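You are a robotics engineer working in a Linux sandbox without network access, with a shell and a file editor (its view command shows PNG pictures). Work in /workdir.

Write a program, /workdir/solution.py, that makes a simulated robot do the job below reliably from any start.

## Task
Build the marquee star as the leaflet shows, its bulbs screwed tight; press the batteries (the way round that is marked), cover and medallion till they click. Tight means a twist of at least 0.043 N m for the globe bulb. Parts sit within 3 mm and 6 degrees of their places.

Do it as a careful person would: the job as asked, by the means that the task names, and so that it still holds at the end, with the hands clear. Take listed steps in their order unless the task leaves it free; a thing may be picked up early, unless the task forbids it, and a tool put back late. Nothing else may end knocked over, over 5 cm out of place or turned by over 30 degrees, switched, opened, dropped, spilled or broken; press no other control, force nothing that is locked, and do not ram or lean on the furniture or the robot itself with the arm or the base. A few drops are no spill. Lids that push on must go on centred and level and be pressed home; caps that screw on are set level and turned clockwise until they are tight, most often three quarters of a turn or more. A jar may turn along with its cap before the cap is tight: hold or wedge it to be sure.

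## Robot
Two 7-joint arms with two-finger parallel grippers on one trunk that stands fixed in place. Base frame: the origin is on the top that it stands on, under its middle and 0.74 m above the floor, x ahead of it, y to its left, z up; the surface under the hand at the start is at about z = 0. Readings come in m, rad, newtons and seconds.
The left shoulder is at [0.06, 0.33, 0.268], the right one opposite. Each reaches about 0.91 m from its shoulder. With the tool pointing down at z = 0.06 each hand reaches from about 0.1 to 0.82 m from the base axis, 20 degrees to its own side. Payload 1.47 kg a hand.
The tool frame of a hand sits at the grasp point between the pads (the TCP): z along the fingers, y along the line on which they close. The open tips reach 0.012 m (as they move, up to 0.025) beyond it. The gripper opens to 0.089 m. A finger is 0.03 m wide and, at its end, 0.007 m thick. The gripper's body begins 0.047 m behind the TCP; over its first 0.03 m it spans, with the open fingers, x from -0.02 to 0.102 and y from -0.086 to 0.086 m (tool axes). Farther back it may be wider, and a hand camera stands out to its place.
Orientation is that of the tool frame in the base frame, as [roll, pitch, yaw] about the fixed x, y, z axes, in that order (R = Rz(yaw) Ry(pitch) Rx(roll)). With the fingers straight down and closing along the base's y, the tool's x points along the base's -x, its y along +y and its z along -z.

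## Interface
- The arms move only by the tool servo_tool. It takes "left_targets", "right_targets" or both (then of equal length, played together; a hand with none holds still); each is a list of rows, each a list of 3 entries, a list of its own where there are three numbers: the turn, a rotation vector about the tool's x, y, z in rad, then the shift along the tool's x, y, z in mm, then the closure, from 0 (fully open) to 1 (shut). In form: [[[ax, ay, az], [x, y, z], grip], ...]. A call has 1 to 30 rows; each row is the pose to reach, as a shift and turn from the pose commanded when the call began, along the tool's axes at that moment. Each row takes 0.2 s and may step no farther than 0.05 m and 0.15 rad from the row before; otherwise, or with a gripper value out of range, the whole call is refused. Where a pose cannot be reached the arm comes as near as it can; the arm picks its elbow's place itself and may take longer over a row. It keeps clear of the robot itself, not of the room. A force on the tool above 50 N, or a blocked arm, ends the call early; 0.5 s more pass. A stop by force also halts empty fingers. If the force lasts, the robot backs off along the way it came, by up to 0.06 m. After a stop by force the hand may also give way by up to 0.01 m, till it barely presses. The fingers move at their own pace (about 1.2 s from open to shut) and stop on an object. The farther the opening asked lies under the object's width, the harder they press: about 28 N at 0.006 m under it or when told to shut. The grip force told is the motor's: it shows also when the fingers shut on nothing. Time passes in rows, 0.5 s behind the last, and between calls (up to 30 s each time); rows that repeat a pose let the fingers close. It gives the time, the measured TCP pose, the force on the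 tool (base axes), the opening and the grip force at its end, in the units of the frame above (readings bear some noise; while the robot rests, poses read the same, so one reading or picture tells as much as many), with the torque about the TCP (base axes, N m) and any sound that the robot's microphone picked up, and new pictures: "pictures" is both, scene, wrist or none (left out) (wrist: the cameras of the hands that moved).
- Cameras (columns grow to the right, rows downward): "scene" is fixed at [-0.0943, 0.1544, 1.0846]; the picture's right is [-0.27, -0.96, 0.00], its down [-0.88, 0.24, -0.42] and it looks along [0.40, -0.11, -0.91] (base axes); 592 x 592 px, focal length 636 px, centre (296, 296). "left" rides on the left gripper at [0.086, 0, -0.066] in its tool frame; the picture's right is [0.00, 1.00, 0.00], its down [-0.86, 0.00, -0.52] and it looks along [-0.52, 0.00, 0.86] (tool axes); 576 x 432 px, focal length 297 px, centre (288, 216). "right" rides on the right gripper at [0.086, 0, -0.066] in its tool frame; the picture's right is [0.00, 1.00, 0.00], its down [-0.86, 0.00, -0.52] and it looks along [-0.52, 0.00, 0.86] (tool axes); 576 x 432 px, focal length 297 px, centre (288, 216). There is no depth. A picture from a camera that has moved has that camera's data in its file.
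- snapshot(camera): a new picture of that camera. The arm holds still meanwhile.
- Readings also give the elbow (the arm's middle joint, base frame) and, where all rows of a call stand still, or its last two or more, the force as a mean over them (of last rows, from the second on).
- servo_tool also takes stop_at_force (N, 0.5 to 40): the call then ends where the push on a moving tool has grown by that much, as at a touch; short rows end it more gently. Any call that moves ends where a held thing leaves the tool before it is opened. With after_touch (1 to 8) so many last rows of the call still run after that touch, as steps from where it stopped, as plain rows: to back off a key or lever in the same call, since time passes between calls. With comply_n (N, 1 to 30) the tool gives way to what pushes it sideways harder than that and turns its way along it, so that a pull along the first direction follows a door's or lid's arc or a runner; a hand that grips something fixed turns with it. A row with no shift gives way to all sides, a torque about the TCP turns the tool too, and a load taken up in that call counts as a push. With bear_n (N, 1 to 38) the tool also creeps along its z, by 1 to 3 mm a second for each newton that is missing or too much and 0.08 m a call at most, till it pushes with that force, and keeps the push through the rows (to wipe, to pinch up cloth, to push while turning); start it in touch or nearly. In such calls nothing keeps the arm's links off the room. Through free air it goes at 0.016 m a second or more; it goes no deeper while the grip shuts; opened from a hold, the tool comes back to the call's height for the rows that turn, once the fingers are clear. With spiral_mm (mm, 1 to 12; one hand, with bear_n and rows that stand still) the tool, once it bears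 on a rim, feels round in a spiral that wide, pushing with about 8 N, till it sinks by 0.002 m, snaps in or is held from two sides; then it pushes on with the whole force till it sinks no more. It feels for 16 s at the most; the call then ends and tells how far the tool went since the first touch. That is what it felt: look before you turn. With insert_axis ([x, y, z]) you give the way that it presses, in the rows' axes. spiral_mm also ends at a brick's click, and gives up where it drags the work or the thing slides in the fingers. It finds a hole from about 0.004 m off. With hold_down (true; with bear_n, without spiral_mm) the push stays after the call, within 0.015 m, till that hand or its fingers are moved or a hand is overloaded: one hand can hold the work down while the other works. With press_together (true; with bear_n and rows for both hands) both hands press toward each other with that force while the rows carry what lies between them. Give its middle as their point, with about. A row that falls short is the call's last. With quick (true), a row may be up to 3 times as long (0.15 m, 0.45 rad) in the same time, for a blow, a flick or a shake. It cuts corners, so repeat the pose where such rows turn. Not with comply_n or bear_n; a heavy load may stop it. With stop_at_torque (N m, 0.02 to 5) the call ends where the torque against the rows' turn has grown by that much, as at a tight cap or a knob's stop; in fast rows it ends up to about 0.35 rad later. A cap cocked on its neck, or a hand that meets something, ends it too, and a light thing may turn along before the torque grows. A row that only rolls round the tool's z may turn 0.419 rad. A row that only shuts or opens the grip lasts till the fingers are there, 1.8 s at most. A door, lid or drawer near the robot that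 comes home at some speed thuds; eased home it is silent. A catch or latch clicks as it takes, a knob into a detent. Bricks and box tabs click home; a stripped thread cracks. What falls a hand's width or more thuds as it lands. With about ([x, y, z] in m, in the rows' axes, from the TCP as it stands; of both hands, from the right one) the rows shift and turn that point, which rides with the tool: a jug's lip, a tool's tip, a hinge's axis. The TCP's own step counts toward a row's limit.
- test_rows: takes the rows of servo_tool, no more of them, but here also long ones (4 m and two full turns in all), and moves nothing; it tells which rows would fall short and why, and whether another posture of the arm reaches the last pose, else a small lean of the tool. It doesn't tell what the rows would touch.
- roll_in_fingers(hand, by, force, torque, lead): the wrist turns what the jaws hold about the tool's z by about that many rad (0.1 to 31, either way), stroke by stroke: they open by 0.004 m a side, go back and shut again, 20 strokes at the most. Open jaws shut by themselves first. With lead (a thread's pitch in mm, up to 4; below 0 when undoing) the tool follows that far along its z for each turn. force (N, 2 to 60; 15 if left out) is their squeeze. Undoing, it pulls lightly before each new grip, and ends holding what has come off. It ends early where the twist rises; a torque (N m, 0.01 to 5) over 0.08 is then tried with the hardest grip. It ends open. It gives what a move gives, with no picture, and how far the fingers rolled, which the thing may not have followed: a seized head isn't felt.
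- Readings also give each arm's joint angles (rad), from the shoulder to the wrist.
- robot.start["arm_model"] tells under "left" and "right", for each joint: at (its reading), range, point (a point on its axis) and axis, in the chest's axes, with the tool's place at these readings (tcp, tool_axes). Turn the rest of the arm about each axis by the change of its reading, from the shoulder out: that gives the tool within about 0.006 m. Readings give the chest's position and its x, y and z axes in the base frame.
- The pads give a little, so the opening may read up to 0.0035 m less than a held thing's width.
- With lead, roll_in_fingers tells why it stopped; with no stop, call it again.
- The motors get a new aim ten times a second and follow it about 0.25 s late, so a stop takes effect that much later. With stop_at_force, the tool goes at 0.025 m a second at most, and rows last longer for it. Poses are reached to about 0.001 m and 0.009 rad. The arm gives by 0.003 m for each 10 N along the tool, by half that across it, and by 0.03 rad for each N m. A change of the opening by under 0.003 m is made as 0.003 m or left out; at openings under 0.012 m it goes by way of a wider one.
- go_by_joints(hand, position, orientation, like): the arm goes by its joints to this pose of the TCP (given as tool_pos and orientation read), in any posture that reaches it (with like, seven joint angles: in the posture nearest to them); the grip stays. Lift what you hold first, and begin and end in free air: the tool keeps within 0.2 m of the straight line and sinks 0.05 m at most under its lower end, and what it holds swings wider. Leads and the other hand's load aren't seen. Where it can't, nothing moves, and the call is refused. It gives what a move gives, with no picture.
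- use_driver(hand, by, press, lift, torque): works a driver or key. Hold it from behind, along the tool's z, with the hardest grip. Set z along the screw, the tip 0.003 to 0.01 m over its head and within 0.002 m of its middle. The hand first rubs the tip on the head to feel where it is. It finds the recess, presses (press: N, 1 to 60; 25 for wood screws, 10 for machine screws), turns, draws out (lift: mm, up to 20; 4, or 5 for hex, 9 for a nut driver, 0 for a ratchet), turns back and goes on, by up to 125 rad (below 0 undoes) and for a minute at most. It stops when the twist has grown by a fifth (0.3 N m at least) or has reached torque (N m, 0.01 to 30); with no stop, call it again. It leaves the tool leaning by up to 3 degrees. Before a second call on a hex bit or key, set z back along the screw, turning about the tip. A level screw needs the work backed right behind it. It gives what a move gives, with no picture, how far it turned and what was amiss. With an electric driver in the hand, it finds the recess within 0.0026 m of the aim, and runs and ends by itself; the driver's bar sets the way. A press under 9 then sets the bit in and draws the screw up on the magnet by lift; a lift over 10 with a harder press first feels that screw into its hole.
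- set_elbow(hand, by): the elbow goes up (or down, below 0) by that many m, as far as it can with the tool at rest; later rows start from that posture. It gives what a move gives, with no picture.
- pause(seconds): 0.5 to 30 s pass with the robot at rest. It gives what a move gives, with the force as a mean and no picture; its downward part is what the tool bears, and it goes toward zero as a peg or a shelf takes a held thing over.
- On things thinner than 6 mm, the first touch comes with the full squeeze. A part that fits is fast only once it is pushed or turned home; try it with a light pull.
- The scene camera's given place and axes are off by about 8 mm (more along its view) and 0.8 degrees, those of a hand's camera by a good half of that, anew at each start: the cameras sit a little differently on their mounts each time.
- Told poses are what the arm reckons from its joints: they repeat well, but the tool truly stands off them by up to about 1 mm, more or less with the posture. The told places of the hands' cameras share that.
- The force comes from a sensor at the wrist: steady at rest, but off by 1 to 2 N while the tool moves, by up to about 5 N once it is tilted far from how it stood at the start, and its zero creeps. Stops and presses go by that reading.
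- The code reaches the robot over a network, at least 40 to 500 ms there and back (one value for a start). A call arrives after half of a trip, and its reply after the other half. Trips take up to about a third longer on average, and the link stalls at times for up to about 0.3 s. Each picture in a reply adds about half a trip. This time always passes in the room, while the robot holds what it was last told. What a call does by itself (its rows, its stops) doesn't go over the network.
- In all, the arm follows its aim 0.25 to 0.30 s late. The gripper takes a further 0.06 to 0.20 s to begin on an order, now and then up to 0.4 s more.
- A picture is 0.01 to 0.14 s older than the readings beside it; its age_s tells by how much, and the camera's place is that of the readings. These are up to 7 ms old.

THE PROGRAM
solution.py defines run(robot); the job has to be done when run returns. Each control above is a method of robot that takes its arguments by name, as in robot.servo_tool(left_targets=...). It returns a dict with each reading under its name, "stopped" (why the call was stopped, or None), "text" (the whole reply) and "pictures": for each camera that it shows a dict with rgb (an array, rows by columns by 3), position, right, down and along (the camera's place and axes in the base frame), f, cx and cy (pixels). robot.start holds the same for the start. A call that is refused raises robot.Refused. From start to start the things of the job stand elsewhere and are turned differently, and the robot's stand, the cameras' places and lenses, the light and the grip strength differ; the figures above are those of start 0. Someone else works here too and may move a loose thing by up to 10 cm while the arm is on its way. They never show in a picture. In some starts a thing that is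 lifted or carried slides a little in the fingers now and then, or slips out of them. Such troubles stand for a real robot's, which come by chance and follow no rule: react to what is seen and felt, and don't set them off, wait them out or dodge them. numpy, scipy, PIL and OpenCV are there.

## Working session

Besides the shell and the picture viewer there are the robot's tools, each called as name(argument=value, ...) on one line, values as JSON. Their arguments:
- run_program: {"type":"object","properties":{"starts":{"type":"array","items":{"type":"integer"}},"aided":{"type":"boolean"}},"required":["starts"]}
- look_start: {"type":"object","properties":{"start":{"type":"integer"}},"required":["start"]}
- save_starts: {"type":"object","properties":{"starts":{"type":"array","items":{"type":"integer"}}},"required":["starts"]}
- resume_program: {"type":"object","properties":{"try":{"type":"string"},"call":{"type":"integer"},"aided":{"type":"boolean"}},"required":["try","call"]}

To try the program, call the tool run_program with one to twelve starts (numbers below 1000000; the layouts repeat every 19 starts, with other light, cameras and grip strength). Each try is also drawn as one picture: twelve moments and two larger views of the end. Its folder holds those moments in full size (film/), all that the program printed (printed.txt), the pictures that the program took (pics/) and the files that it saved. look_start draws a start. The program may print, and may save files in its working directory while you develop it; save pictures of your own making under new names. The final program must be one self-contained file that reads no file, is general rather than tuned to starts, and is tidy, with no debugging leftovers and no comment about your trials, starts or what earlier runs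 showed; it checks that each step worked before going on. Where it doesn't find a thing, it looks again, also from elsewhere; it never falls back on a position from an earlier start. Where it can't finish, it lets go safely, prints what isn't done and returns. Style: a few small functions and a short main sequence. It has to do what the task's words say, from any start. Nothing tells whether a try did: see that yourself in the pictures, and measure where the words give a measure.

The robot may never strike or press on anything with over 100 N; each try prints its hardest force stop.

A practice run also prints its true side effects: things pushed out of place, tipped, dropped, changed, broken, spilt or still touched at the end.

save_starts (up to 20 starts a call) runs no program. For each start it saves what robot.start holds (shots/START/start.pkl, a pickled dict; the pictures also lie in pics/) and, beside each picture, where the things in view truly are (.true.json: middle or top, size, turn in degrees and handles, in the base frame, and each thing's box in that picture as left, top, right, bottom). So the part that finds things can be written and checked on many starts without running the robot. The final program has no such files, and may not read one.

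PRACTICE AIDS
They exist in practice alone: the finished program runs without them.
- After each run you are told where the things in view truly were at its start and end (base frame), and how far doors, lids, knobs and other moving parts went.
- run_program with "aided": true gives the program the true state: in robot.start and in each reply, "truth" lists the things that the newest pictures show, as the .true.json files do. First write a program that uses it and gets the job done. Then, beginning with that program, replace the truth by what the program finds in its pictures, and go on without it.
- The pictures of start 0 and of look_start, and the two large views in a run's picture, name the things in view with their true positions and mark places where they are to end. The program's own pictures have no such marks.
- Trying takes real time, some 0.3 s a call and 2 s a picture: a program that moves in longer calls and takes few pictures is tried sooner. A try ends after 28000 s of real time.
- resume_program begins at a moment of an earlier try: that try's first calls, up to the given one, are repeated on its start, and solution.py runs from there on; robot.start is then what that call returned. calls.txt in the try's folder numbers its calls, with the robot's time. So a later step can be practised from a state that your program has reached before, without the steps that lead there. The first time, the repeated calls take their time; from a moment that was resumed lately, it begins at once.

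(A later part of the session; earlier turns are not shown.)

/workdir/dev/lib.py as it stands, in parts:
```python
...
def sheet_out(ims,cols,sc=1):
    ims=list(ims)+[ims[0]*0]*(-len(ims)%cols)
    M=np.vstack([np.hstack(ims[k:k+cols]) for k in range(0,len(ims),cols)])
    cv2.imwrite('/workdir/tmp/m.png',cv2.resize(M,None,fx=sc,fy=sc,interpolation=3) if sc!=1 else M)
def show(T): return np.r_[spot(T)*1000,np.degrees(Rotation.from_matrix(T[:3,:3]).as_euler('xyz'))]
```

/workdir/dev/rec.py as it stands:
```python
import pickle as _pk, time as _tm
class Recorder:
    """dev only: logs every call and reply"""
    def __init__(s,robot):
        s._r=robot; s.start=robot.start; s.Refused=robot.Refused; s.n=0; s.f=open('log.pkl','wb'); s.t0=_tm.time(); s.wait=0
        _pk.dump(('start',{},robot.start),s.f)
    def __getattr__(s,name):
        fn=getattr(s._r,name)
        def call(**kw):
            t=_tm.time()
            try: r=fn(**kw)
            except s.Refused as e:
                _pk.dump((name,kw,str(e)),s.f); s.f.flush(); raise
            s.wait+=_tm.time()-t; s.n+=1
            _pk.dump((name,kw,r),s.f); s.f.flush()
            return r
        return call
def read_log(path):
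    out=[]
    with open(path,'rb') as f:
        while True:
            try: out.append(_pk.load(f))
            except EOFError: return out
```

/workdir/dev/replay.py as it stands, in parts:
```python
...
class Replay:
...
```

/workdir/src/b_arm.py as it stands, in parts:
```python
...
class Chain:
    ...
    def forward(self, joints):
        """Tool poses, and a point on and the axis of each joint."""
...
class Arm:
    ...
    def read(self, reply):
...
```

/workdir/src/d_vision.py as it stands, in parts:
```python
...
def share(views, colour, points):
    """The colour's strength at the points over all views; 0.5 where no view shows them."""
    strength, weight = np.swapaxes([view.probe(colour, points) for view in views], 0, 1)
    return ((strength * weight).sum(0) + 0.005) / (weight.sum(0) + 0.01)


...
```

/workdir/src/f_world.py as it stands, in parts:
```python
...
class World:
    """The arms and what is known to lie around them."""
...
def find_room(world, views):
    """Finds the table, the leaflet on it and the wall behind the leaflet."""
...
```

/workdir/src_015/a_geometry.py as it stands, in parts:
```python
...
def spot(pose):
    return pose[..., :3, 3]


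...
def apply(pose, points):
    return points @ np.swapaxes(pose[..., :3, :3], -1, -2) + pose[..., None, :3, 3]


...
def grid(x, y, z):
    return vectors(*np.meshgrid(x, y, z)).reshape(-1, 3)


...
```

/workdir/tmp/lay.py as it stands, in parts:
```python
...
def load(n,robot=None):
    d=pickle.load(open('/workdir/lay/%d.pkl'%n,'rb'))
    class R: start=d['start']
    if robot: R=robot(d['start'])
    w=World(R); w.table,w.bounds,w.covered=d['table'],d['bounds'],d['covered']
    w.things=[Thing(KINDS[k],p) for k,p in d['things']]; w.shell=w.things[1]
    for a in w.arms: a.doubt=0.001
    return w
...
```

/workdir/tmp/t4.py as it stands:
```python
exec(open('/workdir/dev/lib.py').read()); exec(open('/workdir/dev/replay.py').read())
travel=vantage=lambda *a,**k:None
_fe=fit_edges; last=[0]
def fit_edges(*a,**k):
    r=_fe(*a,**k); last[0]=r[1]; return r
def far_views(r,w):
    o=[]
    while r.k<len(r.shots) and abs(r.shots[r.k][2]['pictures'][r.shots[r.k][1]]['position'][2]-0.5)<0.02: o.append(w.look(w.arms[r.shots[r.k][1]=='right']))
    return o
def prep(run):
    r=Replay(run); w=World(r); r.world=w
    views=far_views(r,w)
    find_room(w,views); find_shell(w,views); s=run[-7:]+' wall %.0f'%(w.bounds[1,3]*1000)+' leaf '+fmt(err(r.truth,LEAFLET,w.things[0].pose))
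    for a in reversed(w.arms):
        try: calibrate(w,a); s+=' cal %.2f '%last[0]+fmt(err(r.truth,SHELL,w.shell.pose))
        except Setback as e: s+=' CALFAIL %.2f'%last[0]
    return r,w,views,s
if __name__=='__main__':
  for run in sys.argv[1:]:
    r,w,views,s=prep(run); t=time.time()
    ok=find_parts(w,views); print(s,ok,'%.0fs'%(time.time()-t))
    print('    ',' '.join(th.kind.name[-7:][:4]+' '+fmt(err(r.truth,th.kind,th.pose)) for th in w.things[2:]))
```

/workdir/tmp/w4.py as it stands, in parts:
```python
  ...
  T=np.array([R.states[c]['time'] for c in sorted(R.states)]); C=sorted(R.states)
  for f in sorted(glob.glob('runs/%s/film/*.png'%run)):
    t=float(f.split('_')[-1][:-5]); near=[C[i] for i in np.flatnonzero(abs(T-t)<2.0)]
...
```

```bash
cd /workdir && grep -h -B1 "NO GRIP" runs/016_start*/dev.txt | grep "see" | awk '{print $4,$5,$7}' | sort | awk '{k=$1" "$2; a[k]=a[k]" "$3} END{for(k in a) print k":"a[k]}'; echo; grep -h -B1 "  gripped" runs/016_start*/dev.txt | grep "see" | awk '{print $4,$5,$7}' | sort | awk '{k=$1" "$2; a[k]=a[k]" "$3} END{for(k in a) print k":"a[k]}' | cut -c1-400; grep -B1 "NO GRIP" runs/016_start*/dev.txt | grep "see" | grep -E "medall|cover" | cut -c1-130 | head -24; cat tmp/v.py
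```

```text
bulb True: 0.84 0.99
medallion False: 0.16 0.19 0.19 0.23 0.23 0.23 0.23 0.26
cover True: 0.81 0.99

bulb True: 0.52 0.59 0.63 0.63 0.64 0.66 0.68 0.68 0.69 0.69 0.69 0.71 0.71 0.71 0.72 0.72 0.72 0.72 0.74 0.74 0.74 0.75 0.75 0.76 0.76 0.76 0.77 0.77 0.77 0.78 0.78 0.78 0.78 0.78 0.78 0.78 0.78 0.79 0.79 0.79 0.79 0.79 0.79 0.79 0.79 0.79 0.79 0.80 0.80 0.80 0.80 0.80 0.80 0.80 0.81 0.81 0.81 0.81 0.81 0.82 0.82 0.82 0.83 0.83 0.83 0.84 0.85 0.86 0.86 0.86 0.87 0.87 0.87 0.87 0.87 0.87 0.88 0.88
face True: 0.65 0.70 0.73 0.76 0.90 0.91 0.95 0.95 0.97 0.98 0.99 1.00 1.00
cover True: 0.03 0.06 0.06 0.14 0.22 0.24 0.31 0.40 0.44 0.66 0.66 0.71 0.89 0.96
medallion True: 0.30 0.46 0.61 0.68 0.75 0.80 0.80 0.89 0.91 0.91 0.94
battery True: 0.56 0.57 0.58 0.58 0.63 0.63 0.66 0.67 0.73 0.73 0.77 0.77 0.77 0.77 0.77 0.78 0.85 0.86 0.86 0.88 0.88 0.88 0.88 0.88 0.91
runs/016_start16/dev.txt-1021 1780   see medallion False sup 0.19 [321.8 262.   41.    0.    0.    0. ] moved 0.0 err 3/2/0
runs/016_start16/dev.txt-1031 1791   see medallion False sup 0.16 [322.1 263.   41.    0.    0.   -0. ] moved 0.0 err 4/2/0
runs/016_start16/dev.txt-1136 1927   see medallion False sup 0.23 [321.4 263.5  41.    0.    0.    0. ] moved 0.0 err 3/3/0
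runs/016_start16/dev.txt-1146 1940   see medallion False sup 0.26 [320.2 264.3  41.    0.    0.    0. ] moved 0.0 err 3/3/0
runs/016_start16/dev.txt-1159 1956   see medallion False sup 0.19 [318.5 261.7  41.    0.    0.    0. ] moved 0.0 err 1/3/0
runs/016_start16/dev.txt-1169 1972   see medallion False sup 0.23 [320.8 260.9  41.    0.    0.    0. ] moved 0.0 err 2/3/0
runs/016_start16/dev.txt-1179 1988   see medallion False sup 0.23 [318.1 262.7  41.    0.    0.    0. ] moved 0.0 err 2/3/0
runs/016_start23/dev.txt-152  261   see cover True sup 0.99 [  74.9 -155.5    0.     0.     0.   110.3] moved 70.4 err 1/0/-1
runs/016_start23/dev.txt-173  295   see cover True sup 0.81 [  74.7 -155.1    0.     0.     0.   110.4] moved 0.5 err 1/0/-1
runs/016_start31/dev.txt-965 1544   see medallion False sup 0.23 [332.4 150.5  41.    0.    0.    0. ] moved 0.0 err 2/2/0
import cv2,numpy as np,sys,glob
# v.py cols scale run:call[:tag] ...
cols,sc=int(sys.argv[1]),float(sys.argv[2]); ims=[]
for a in sys.argv[3:]:
    p=a.split(':'); f=sorted(glob.glob('/workdir/runs/%s/v%03d_%s*.jpg'%(p[0],int(p[1]),p[2] if len(p)>2 else '')))[0]
    im=cv2.imread(f)
    if sc>0: im=im[230:760,290:860]
    im=cv2.resize(im,None,fx=abs(sc),fy=abs(sc),interpolation=3); cv2.putText(im,a,(4,16),0,.5,(0,255,255),1); ims.append(im)
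ims+=[ims[0]*0]*(-len(ims)%cols)
cv2.imwrite('/workdir/tmp/m.png',np.vstack([np.hstack(ims[k:k+cols]) for k in range(0,len(ims),cols)]))
```

```bash
cd /workdir && grep -B1 "  gripped" runs/016_start*/dev.txt | grep "see cover" | cut -c1-125; python tmp/v.py 3 0.6 016_start16:1021:med 016_start16:1136:med 016_start31:965:med
```

```text
runs/016_start16/dev.txt-138  209   see cover True sup 0.44 [109.   33.8   0.    0.    0.   78.4] moved 0.1 err 2/0/-90
runs/016_start16/dev.txt-330  533   see cover True sup 0.03 [ 178.4  120.7    0.     0.     0.  -179.9] moved 1.5 err 1/-0/0
runs/016_start17/dev.txt-145  233   see cover True sup 0.14 [ 263.6 -144.7    0.     0.     0.   166.4] moved 0.6 err 2/-0/0
runs/016_start18/dev.txt-145  209   see cover True sup 0.71 [ 199.2 -337.3    0.     0.     0.    69.3] moved 0.7 err 1/0/89
runs/016_start18/dev.txt-314  445   see cover True sup 0.40 [ 599.8 -242.3    0.     0.     0.    44.5] moved 0.9 err 2/0/-1
runs/016_start19/dev.txt-191  287   see cover True sup 0.24 [ 248.2 -185.2    0.     0.     0.    21.9] moved 0.5 err 1/0/-0
runs/016_start20/dev.txt-201  353   see cover True sup 0.96 [ 206.5 -472.6    0.     0.     0.    48.4] moved 0.6 err 1/0/0
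runs/016_start21/dev.txt-146  228   see cover True sup 0.31 [203.3 -94.5   0.    0.    0.  146.5] moved 0.1 err 1/-0/-0
runs/016_start23/dev.txt-220  388   see cover True sup 0.66 [  75.2 -156.7    0.     0.     0.   110.8] moved 1.3 err 2/0/-0
runs/016_start30/dev.txt-142  227   see cover True sup 0.89 [  52.6 -123.2    0.     0.     0.    60.1] moved 0.6 err 1/0/0
runs/016_start31/dev.txt-157  245   see cover True sup 0.06 [ 456.2 -294.     0.     0.     0.    99.4] moved 0.5 err 1/0/0
runs/016_start32/dev.txt-142  260   see cover True sup 0.22 [511.4 -96.8   0.    0.    0.   62. ] moved 0.5 err 1/0/-0
runs/016_start33/dev.txt-159  275   see cover True sup 0.06 [ 59.9 110.5   0.    0.    0.  173.9] moved 0.4 err 0/0/1
runs/016_start34/dev.txt-141  219   see cover True sup 0.66 [ 90.3 199.5   0.    0.    0.   30.5] moved 1.2 err 2/0/1
```

View /workdir/tmp/m.png

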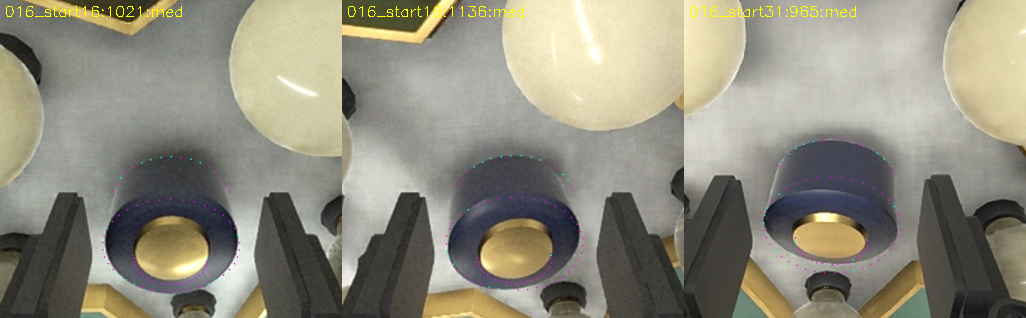

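```bash
cd /workdir && grep -B4 -A1 "left the fingers" runs/01[3-6]_start*/dev.txt | sed -e 's/runs\///' -e 's/\/dev.txt//' -e 's/  */ /g' | cut -c1-150
```

```text
015_start13-998 1815 == put_away
015_start13-998 1815 == stand_bulb
015_start13-999 1824 r go_by_joints z 151.1 w 10.8 F 0.6 -0.3 -0.5 Tz 0.01 q7 -1.88 stopped (right hand): the held thing left the tool; the commanded 
015_start13-999 1824 SETBACK in travel : the right arm was stopped: stopped (right hand): the held thing left the tool; the commanded pose is now the 
015_start13:1003 1834 SETBACK in lower : the bulb has left the fingers
015_start13-1003 1834 == survey
015_start13:1036 1878 SETBACK in measure_hold : the bulb has left the fingers
015_start13-1036 1878 == clear_hands
--
015_start15-1019 1922 SETBACK in stand_bulb : the holder is not where it was
015_start15-1021 1929 l go_by_joints z 199.2 w 0.4 F 1.1 0.1 -1.1 Tz -0.05 q7 -2.38 stopped (left hand): the held thing left the tool; the commanded p
015_start15-1021 1929 SETBACK in travel : the left arm was stopped: stopped (left hand): the held thing left the tool; the commanded pose is now the m
015_start15-1021 1929 == survey
015_start15:1025 1933 SETBACK in measure_hold : the bulb has left the fingers
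015_start15-1025 1933 == clear_hands
```

```bash
cd /workdir && for r in 20 30; do echo "-- $r"; grep -B7 -A6 "SETBACK" runs/016_start$r/dev.txt | sed -e 's/  */ /g' | cut -c1-170 | head -34; done; ls runs/016_start20 | grep -v jpg
```

```text
-- 20
 59 83 == fit_battery
 59 83 choose battery [ 218.4 -351.5 11. ] ('left', 'tilt 14') 0.7s
 63 112 see battery True sup 0.92 [ 217.5 -354.1 11. 0. 0. -88. ] moved 2.8 err 1/0/0
 63 112 choose battery [ 217.5 -354.1 11. ] ('left', 'tilt 14') 0.7s
 68 119 see battery True sup 0.88 [ 217.4 -354.5 11. 0. 0. -87.9] moved 0.4 err 1/0/0
 69 122 gripped w 14.1
 70 124 l {'stop_at_force': 8} z 46.7 w 0.0 F 0.4 0.1 0.0 Tz -0.02 q7 -0.26 row 4 (left hand): the held thing left the tool; the commanded pose is now 
 70 124 SETBACK in fit_battery : the left hand did not get there: stopped in row 4 (left hand): the held thing left the tool; the commanded pose is now the measured one
 70 124 == clear_hands
 72 131 == survey
116 190 parts True leaflet 462 -23 0; shell 286 -148 0; face 201 132 0; holder 382 -405 0; battery rest 240 -352 0; battery 218 -353 11; battery 263 -353 11; cover 207 -4
116 190 == fit_battery
116 190 choose battery [ 217.6 -352.6 11. ] ('left', 'tilt 14') 0.7s
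123 230 see battery True sup 0.77 [ 217.4 -351.9 11. 0. 0. -85.6] moved 0.8 err 1/0/0
-- 30
163 259 == fit_face
163 259 choose face [227.5 536.5 0. ] ('left', 'tilt 0') 0.8s
167 266 see face True sup 1.00 [228. 537.2 0. 0. 0. 41.8] moved 0.9 err 1/-1/-0
167 266 choose face [228. 537.2 0. ] ('left', 'tilt 0') 0.6s
172 272 see face True sup 1.00 [228.1 537.1 0. 0. 0. 41.7] moved 0.2 err 1/-1/-0
173 274 gripped w 26.0
175 276 l servo_tool z 100.0 w 0.0 F -0.1 0.2 0.0 Tz 0.01 q7 -1.72 row 3 (left hand): the held thing left the tool; the commanded pose is now 
175 276 SETBACK in fit_face : the left hand did not get there: stopped in row 3 (left hand): the held thing left the tool; the commanded pose is now the measured one
175 276 == clear_hands
178 283 == survey
221 337 parts True leaflet 500 261 0; shell 306 230 0; face 227 537 0; holder 333 -53 0; battery rest 138 18 0; medallion 232 -173 0; bulb 339 -260 18; bulb 227 -115 20; 
221 337 == fit_face
221 337 choose face [227.3 536.8 0. ] ('left', 'tilt 0') 0.9s
227 376 see face True sup 1.00 [228.1 537.1 0. 0. 0. 41.3] moved 0.8 err 0/-0/0
cal.pkl
calls.txt
dev.txt
film
film.png
log.pkl
pics
printed.txt
solution.py
```

```bash
cd /workdir && export OMP_NUM_THREADS=1 OPENBLAS_NUM_THREADS=1 && cat tmp/lay.py; cat tmp/mklay.py; cat > tmp/g1.py <<'E'
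exec(open('/workdir/tmp/lay.py').read())
from types import SimpleNamespace as NS
w=load(15,lambda s:NS(start=s)); a=w.arms[0]
for q in ([0,0,0,0,0,0,0],[0,0,0,2,0,1.35,0],[0,0,0,2,0,0.3,0]):
    T,p,ax=a.chain.forward(np.array([q],float)); print(q); print(np.c_[apply(inv(T[0]),p[0])*1000, ax[0]@T[0,:3,:3]].round(1))
print(a.chain.limits)
for n in range(16):
    w=load(n,lambda s:NS(start=s)); L=w.things[0].pose; print(n,w.bounds[1].round(3),'leaflet',show(L).round(), 'leaflet depth %.3f'%(w.bounds[1,:3]@spot(L)), 'normal yaw %.1f'%np.degrees(np.arctan2(w.bounds[1,1],w.bounds[1,0])))
E
python tmp/g1.py
```

```text
exec(open('/workdir/dev/lib.py').read())
KINDS={k.name:k for k in (LEAFLET,SHELL,FACE,HOLDER,REST,BATTERY,COVER,MEDALLION,BULB)}
def load(n,robot=None):
    d=pickle.load(open('/workdir/lay/%d.pkl'%n,'rb'))
    class R: start=d['start']
    if robot: R=robot(d['start'])
    w=World(R); w.table,w.bounds,w.covered=d['table'],d['bounds'],d['covered']
    w.things=[Thing(KINDS[k],p) for k,p in d['things']]; w.shell=w.things[1]
    for a in w.arms: a.doubt=0.001
    return w
def plan_view(w,centre,half=0.16,size=480,hands=()):
    im=np.full((size,size,3),255,np.uint8); sc=size/2/half
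    px=lambda p:(int(size/2-(p[1]-centre[1])*sc),int(size/2-(p[0]-centre[0])*sc))
    for b in np.vstack([POST[POST[:,2]<.2],*(a.pedestal for a in w.arms)]): cv2.circle(im,px(b),max(1,int(b[3]*sc)),(200,200,200),1)
    for t in w.things:
        for b in t.solid():
            if b[2]<0.12: cv2.circle(im,px(b),max(1,int(b[3]*sc)),(0,0,255) if t.kind is BULB else (120,60,0),1)
    for T,op in hands:
        for box in corners(hand_boxes(op)):
            cv2.polylines(im,[cv2.convexHull(np.array([px(p) for p in apply(T,box)]))],True,(0,160,0),1)
    return im
exec(open('/workdir/tmp/t4.py').read().split("if __name__")[0])
for run in sys.argv[1:]:
    r,w,views,s=prep(run); views+=far_views(r,w)
    ok=find_parts(w,views); n=int(run.split('start')[1])%19
    print(s,ok,len(w.things),flush=True)
    pickle.dump(dict(things=[(t.kind.name,t.pose) for t in w.things],table=w.table,bounds=w.bounds,covered=w.covered,start={k:v for k,v in r.start.items() if k!='pictures'}),open('/workdir/lay/%d.pkl'%n,'wb'))
[0, 0, 0, 0, 0, 0, 0]
[[-101.1   -0.  -882.4   -0.    -0.    -1. ]
 [-101.1   -0.  -882.4   -0.    -1.     0. ]
 [-101.1    0.  -589.4   -0.    -0.    -1. ]
 [-153.6    0.  -589.4   -0.    -1.     0. ]
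 [ -76.     0.  -246.9   -0.    -0.    -1. ]
 [ -76.     0.  -246.9   -0.    -1.     0. ]
 [  -0.     0.  -149.8    0.    -0.    -1. ]]
[0, 0, 0, 2, 0, 1.35, 0]
[[-417.9    0.1   51.3    0.2    0.     1. ]
 [-417.9    0.1   51.3   -0.    -1.     0. ]
 [-478.5    0.1 -235.3    0.2    0.     1. ]
 [-427.2    0.1 -246.2   -0.    -1.     0. ]
 [ -76.     0.  -246.9   -1.     0.    -0.2]
 [ -76.     0.  -246.9   -0.    -1.     0. ]
 [  -0.     0.  -149.8    0.    -0.    -1. ]]
[0, 0, 0, 2, 0, 0.3, 0]
[[-504.8    0.1 -395.1   -0.7    0.     0.7]
 [-504.8    0.1 -395.1   -0.    -1.     0. ]
 [-286.3    0.  -590.3   -0.7    0.     0.7]
 [-251.3    0.  -551.2   -0.    -1.     0. ]
 [ -76.     0.  -246.9   -0.3    0.    -1. ]
 [ -76.     0.  -246.9   -0.    -1.     0. ]
 [  -0.     0.  -149.8    0.    -0.    -1. ]]
[[-3.1  3.1]
 [-2.   2.1]
 [-3.1  3.1]
 [-0.1  3.2]
 [-3.1  3.1]
 [-1.7  3.1]
 [-3.1  3.1]]
0 [1.  0.  0.  0.8] leaflet [536. 193.   0.   0.   0.   8.] leaflet depth 0.538 normal yaw 0.6
1 [ 1.  -0.   0.   0.8] leaflet [460. -25.   0.   0.   0.   3.] leaflet depth 0.461 normal yaw -0.3
2 [ 1.  -0.   0.   0.8] leaflet [493. 317.   0.   0.   0.   2.] leaflet depth 0.487 normal yaw -1.0
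3 [-0.  -1.   0.   0.5] leaflet [ 577. -213.    0.    0.    0.  -87.] leaflet depth 0.198 normal yaw -91.5
4 [ 1.  -0.   0.   0.7] leaflet [495.  56.   0.   0.   0.  -4.] leaflet depth 0.495 normal yaw -0.4
5 [1.  0.  0.  0.7] leaflet [488. 234.   0.   0.   0.   5.] leaflet depth 0.499 normal yaw 2.8
6 [1.  0.  0.  0.8] leaflet [540. 267.   0.   0.   0.  -1.] leaflet depth 0.541 normal yaw 0.2
7 [ 1.  -0.   0.   0.8] leaflet [535. 219.   0.   0.   0.   6.] leaflet depth 0.528 normal yaw -1.7
8 [ 1.  -0.   0.   0.8] leaflet [544. 177.   0.   0.   0.   3.] leaflet depth 0.543 normal yaw -0.0
9 [ 1.  -0.   0.   0.8] leaflet [537.  53.   0.   0.   0.   1.] leaflet depth 0.537 normal yaw -0.4
10 [ 1.  -0.   0.   0.8] leaflet [543. 232.   0.   0.   0.   2.] leaflet depth 0.538 normal yaw -1.2
11 [ 1.  -0.1  0.   0.8] leaflet [500. 256.   0.   0.   0.  -2.] leaflet depth 0.484 normal yaw -3.3
12 [ 1.  -0.   0.   0.8] leaflet [502. 147.   0.   0.   0.  -2.] leaflet depth 0.499 normal yaw -1.1
13 [1.  0.  0.  0.7] leaflet [471. 232.   0.   0.   0.  11.] leaflet depth 0.476 normal yaw 1.3
14 [1.  0.  0.  0.8] leaflet [548. 156.   0.   0.   0.   5.] leaflet depth 0.549 normal yaw 0.2
15 [1.  0.1 0.  0.7] leaflet [486. 303.   0.   0.   0.   5.] leaflet depth 0.501 normal yaw 2.9
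```

```bash
cd /workdir && export OMP_NUM_THREADS=1 OPENBLAS_NUM_THREADS=1 && cat tmp/t4.py | head -40; cat dev/lib.py | head -30; ls runs | tr '\n' ' '
```

```text
exec(open('/workdir/dev/lib.py').read()); exec(open('/workdir/dev/replay.py').read())
travel=vantage=lambda *a,**k:None
_fe=fit_edges; last=[0]
def fit_edges(*a,**k):
    r=_fe(*a,**k); last[0]=r[1]; return r
def far_views(r,w):
    o=[]
    while r.k<len(r.shots) and abs(r.shots[r.k][2]['pictures'][r.shots[r.k][1]]['position'][2]-0.5)<0.02: o.append(w.look(w.arms[r.shots[r.k][1]=='right']))
    return o
def prep(run):
    r=Replay(run); w=World(r); r.world=w
    views=far_views(r,w)
    find_room(w,views); find_shell(w,views); s=run[-7:]+' wall %.0f'%(w.bounds[1,3]*1000)+' leaf '+fmt(err(r.truth,LEAFLET,w.things[0].pose))
    for a in reversed(w.arms):
        try: calibrate(w,a); s+=' cal %.2f '%last[0]+fmt(err(r.truth,SHELL,w.shell.pose))
        except Setback as e: s+=' CALFAIL %.2f'%last[0]
    return r,w,views,s
if __name__=='__main__':
  for run in sys.argv[1:]:
    r,w,views,s=prep(run); t=time.time()
    ok=find_parts(w,views); print(s,ok,'%.0fs'%(time.time()-t))
    print('    ',' '.join(th.kind.name[-7:][:4]+' '+fmt(err(r.truth,th.kind,th.pose)) for th in w.things[2:]))
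import glob,pickle,json,sys,time
for _f in sorted(glob.glob('/workdir/src/*.py')): exec(compile(open(_f).read(),_f,'exec'))
exec(open('/workdir/dev/rec.py').read())
np.set_printoptions(precision=1,suppress=True,linewidth=170)
class FakeArm:
    def __init__(s,pose,width,mount=np.eye(4),doubt=0.001): s.pose=pose;s.width=width;s.mount=mount;s.doubt=doubt
def old(f,fix=None):
    d=pickle.load(open(f,'rb'));T=np.eye(4);T[:3,:3]=d['R'];T[:3,3]=d['p']
    v=View(d['pic'],FakeArm(T,d['w'],np.eye(4) if fix is None else frame(fix[:3],fix[3:6]),0.008 if fix is None else 0.001));v.rgb=d['pic']['rgb'];return v
PAL={'table':(0,90,0),'white':(255,255,255),'cream':(255,255,0),'wood':(160,100,60),'gold':(255,140,0),'dark':(255,0,255),'blue':(0,0,255),'red':(255,0,0)}
def classes(v):
    o=sum(v.colours[k][...,None]*np.array(c) for k,c in PAL.items())/np.maximum(1,sum(v.colours[k] for k in PAL))[...,None]
    return (o*(0.35+0.65*v.open[...,None])).astype(np.uint8)[...,::-1]
def overlay(v,items,sc=1,crop=None):
    im=cv2.resize((np.clip(v.image/2.6,0,1)**0.8*255).astype(np.uint8)[...,::-1],None,fx=sc,fy=sc,interpolation=cv2.INTER_CUBIC)
    for kind,pose in items:
        rel=inv(v.camera)@pose
        if kind.edges:
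            P,E_,N=v.edges(kind,rel,2);px=v.pixels(apply(rel,P));good=abs(np.nan_to_num(((px-E_)*N).sum(1),nan=9))<1
        else: px=v.pixels(apply(rel,kind.solid[::3,:3]));good=np.ones(len(px),bool)
        for p,g in zip(px,good): cv2.circle(im,tuple(((p.clip(-999,999)+.5)*sc-.5).round().astype(int)),1,(255,255,0) if g else (255,0,255),-1)
    if crop:
        c=((v.pixels(spot(inv(v.camera)@items[0][1]))+.5)*sc).astype(int).clip(0,(576*sc,432*sc));h=crop//2
        im=cv2.copyMakeBorder(im,h,h,h,h,0)[c[1]:c[1]+crop,c[0]:c[0]+crop]
    return im
def sheet_out(ims,cols,sc=1):
    ims=list(ims)+[ims[0]*0]*(-len(ims)%cols)
    M=np.vstack([np.hstack(ims[k:k+cols]) for k in range(0,len(ims),cols)])
    cv2.imwrite('/workdir/tmp/m.png',cv2.resize(M,None,fx=sc,fy=sc,interpolation=3) if sc!=1 else M)
def show(T): return np.r_[spot(T)*1000,np.degrees(Rotation.from_matrix(T[:3,:3]).as_euler('xyz'))]
002_start0 003_start3 004_start0 005_start0 006_start0 007_start0 008_start0 008_start1 008_start3 009_start0 009_start1 009_start12 009_start13 009_start2 009_start3 009_start4 009_start5 009_start6 009_start7 010_start0 011_start0 011_start2 011_start4 011_start6 012_start1 013_start0 013_start1 013_start2 013_start3 013_start4 013_start5 013_start6 013_start7 014_start10 014_start2 014_start8 014_start9 015_start0 015_start1 015_start11 015_start12 015_start13 015_start14 015_start15 015_start3 015_start4 015_start5 015_start6 015_start7 016_start16 016_start17 016_start18 016_start19 016_start20 016_start21 016_start23 016_start30 016_start31 016_start32 016_start33 016_start34 017_start31 018_start31 
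```

```bash
cd /workdir && export OMP_NUM_THREADS=1 OPENBLAS_NUM_THREADS=1 && cat > tmp/w1.py <<'E'
exec(open('/workdir/tmp/t4.py').read().split("if __name__")[0])
out={}
for run in sorted(glob.glob('runs/015_*')+glob.glob('runs/016_*')+glob.glob('runs/014_*')):
    r=Replay(run); w=World(r); r.world=w; views=far_views(r,w)
    x, y = np.arange(-0.3, 1.1, 0.01), np.arange(-1, 1, 0.01); cells = grid(x, y, 0)
    g=share(views, "table", cells).reshape(len(y), len(x))
    find_room(w,views); out[run[5:]]=(g,w.things[0].pose,w.bounds[1],r.start['chest axes'])
pickle.dump(out,open('tmp/w1.pkl','wb'))
E
time python tmp/w1.py; cat > tmp/w2.py <<'E'
exec(open('/workdir/dev/lib.py').read())
D=pickle.load(open('tmp/w1.pkl','rb')); ims=[]
for k in ('015_start5','015_start11','015_start15','016_start34','015_start3','016_start17','016_start18','016_start16'):
    g,L,b,_=D[k]; im=cv2.cvtColor((g.T[::-1,::-1]*255).astype(np.uint8),cv2.COLOR_GRAY2BGR); im=cv2.resize(im,None,fx=1.5,fy=1.5,interpolation=0)
    px=lambda p:(int((0.995-p[1])*150),int((1.095-p[0])*150))
    n=b[:2]; t=np.array([-n[1],n[0]]); cv2.line(im,px(n*b[3]-t),px(n*b[3]+t),(0,0,255)); cv2.putText(im,k,(4,14),0,.45,(0,255,255)); ims.append(im)
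sheet_out(ims,4)
E
python tmp/w2.py
```

```text
real	1m11.743s
user	0m47.076s
sys	0m24.326s
```

View /workdir/tmp/m.png

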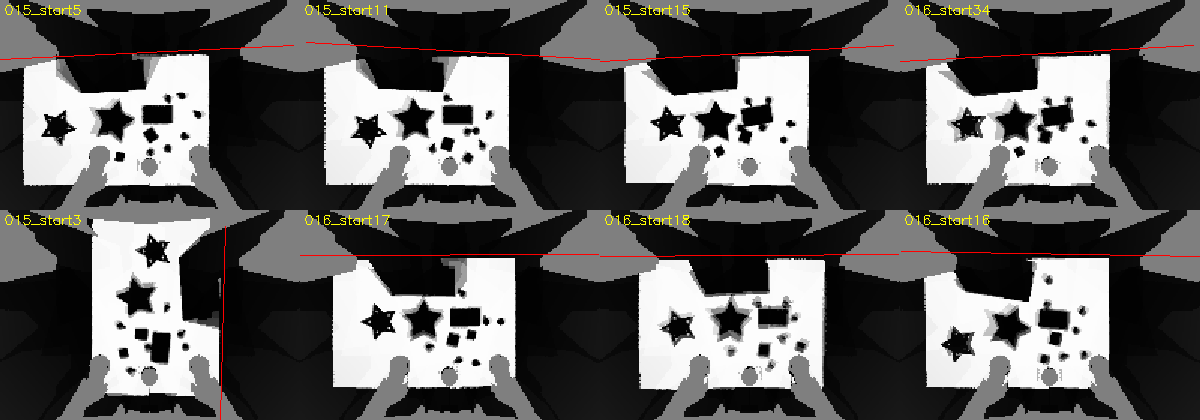

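```bash
cd /workdir && ls runs/016_start34/pics | head -20; ls runs/016_start34/film; python - <<'E'
import cv2,glob,numpy as np
ims=[]
for r in ('016_start34','016_start17','015_start3','016_start16','016_start18','015_start4'):
    f=sorted(glob.glob('runs/%s/film/*'%r))[0]; im=cv2.imread(f); im=cv2.resize(im,(400,int(400*im.shape[0]/im.shape[1]))); cv2.putText(im,r,(4,34),0,.5,(0,255,255)); ims.append(im)
cv2.imwrite('tmp/m.png',np.vstack([np.hstack(ims[:3]),np.hstack(ims[3:])]))
E
```

```text
000_left.json
000_left.png
000_right.json
000_right.png
000_scene.json
000_scene.png
007_left.json
007_left.png
011_left.json
011_left.png
016_left.json
016_left.png
021_left.json
021_left.png
025_right.json
025_right.png
029_right.json
029_right.png
032_right.json
032_right.png
00_0s.png
01_39s.png
02_104s.png
03_130s.png
04_179s.png
05_247s.png
06_343s.png
07_478s.png
08_654s.png
09_766s.png
10_917s.png
11_1020s.png
```

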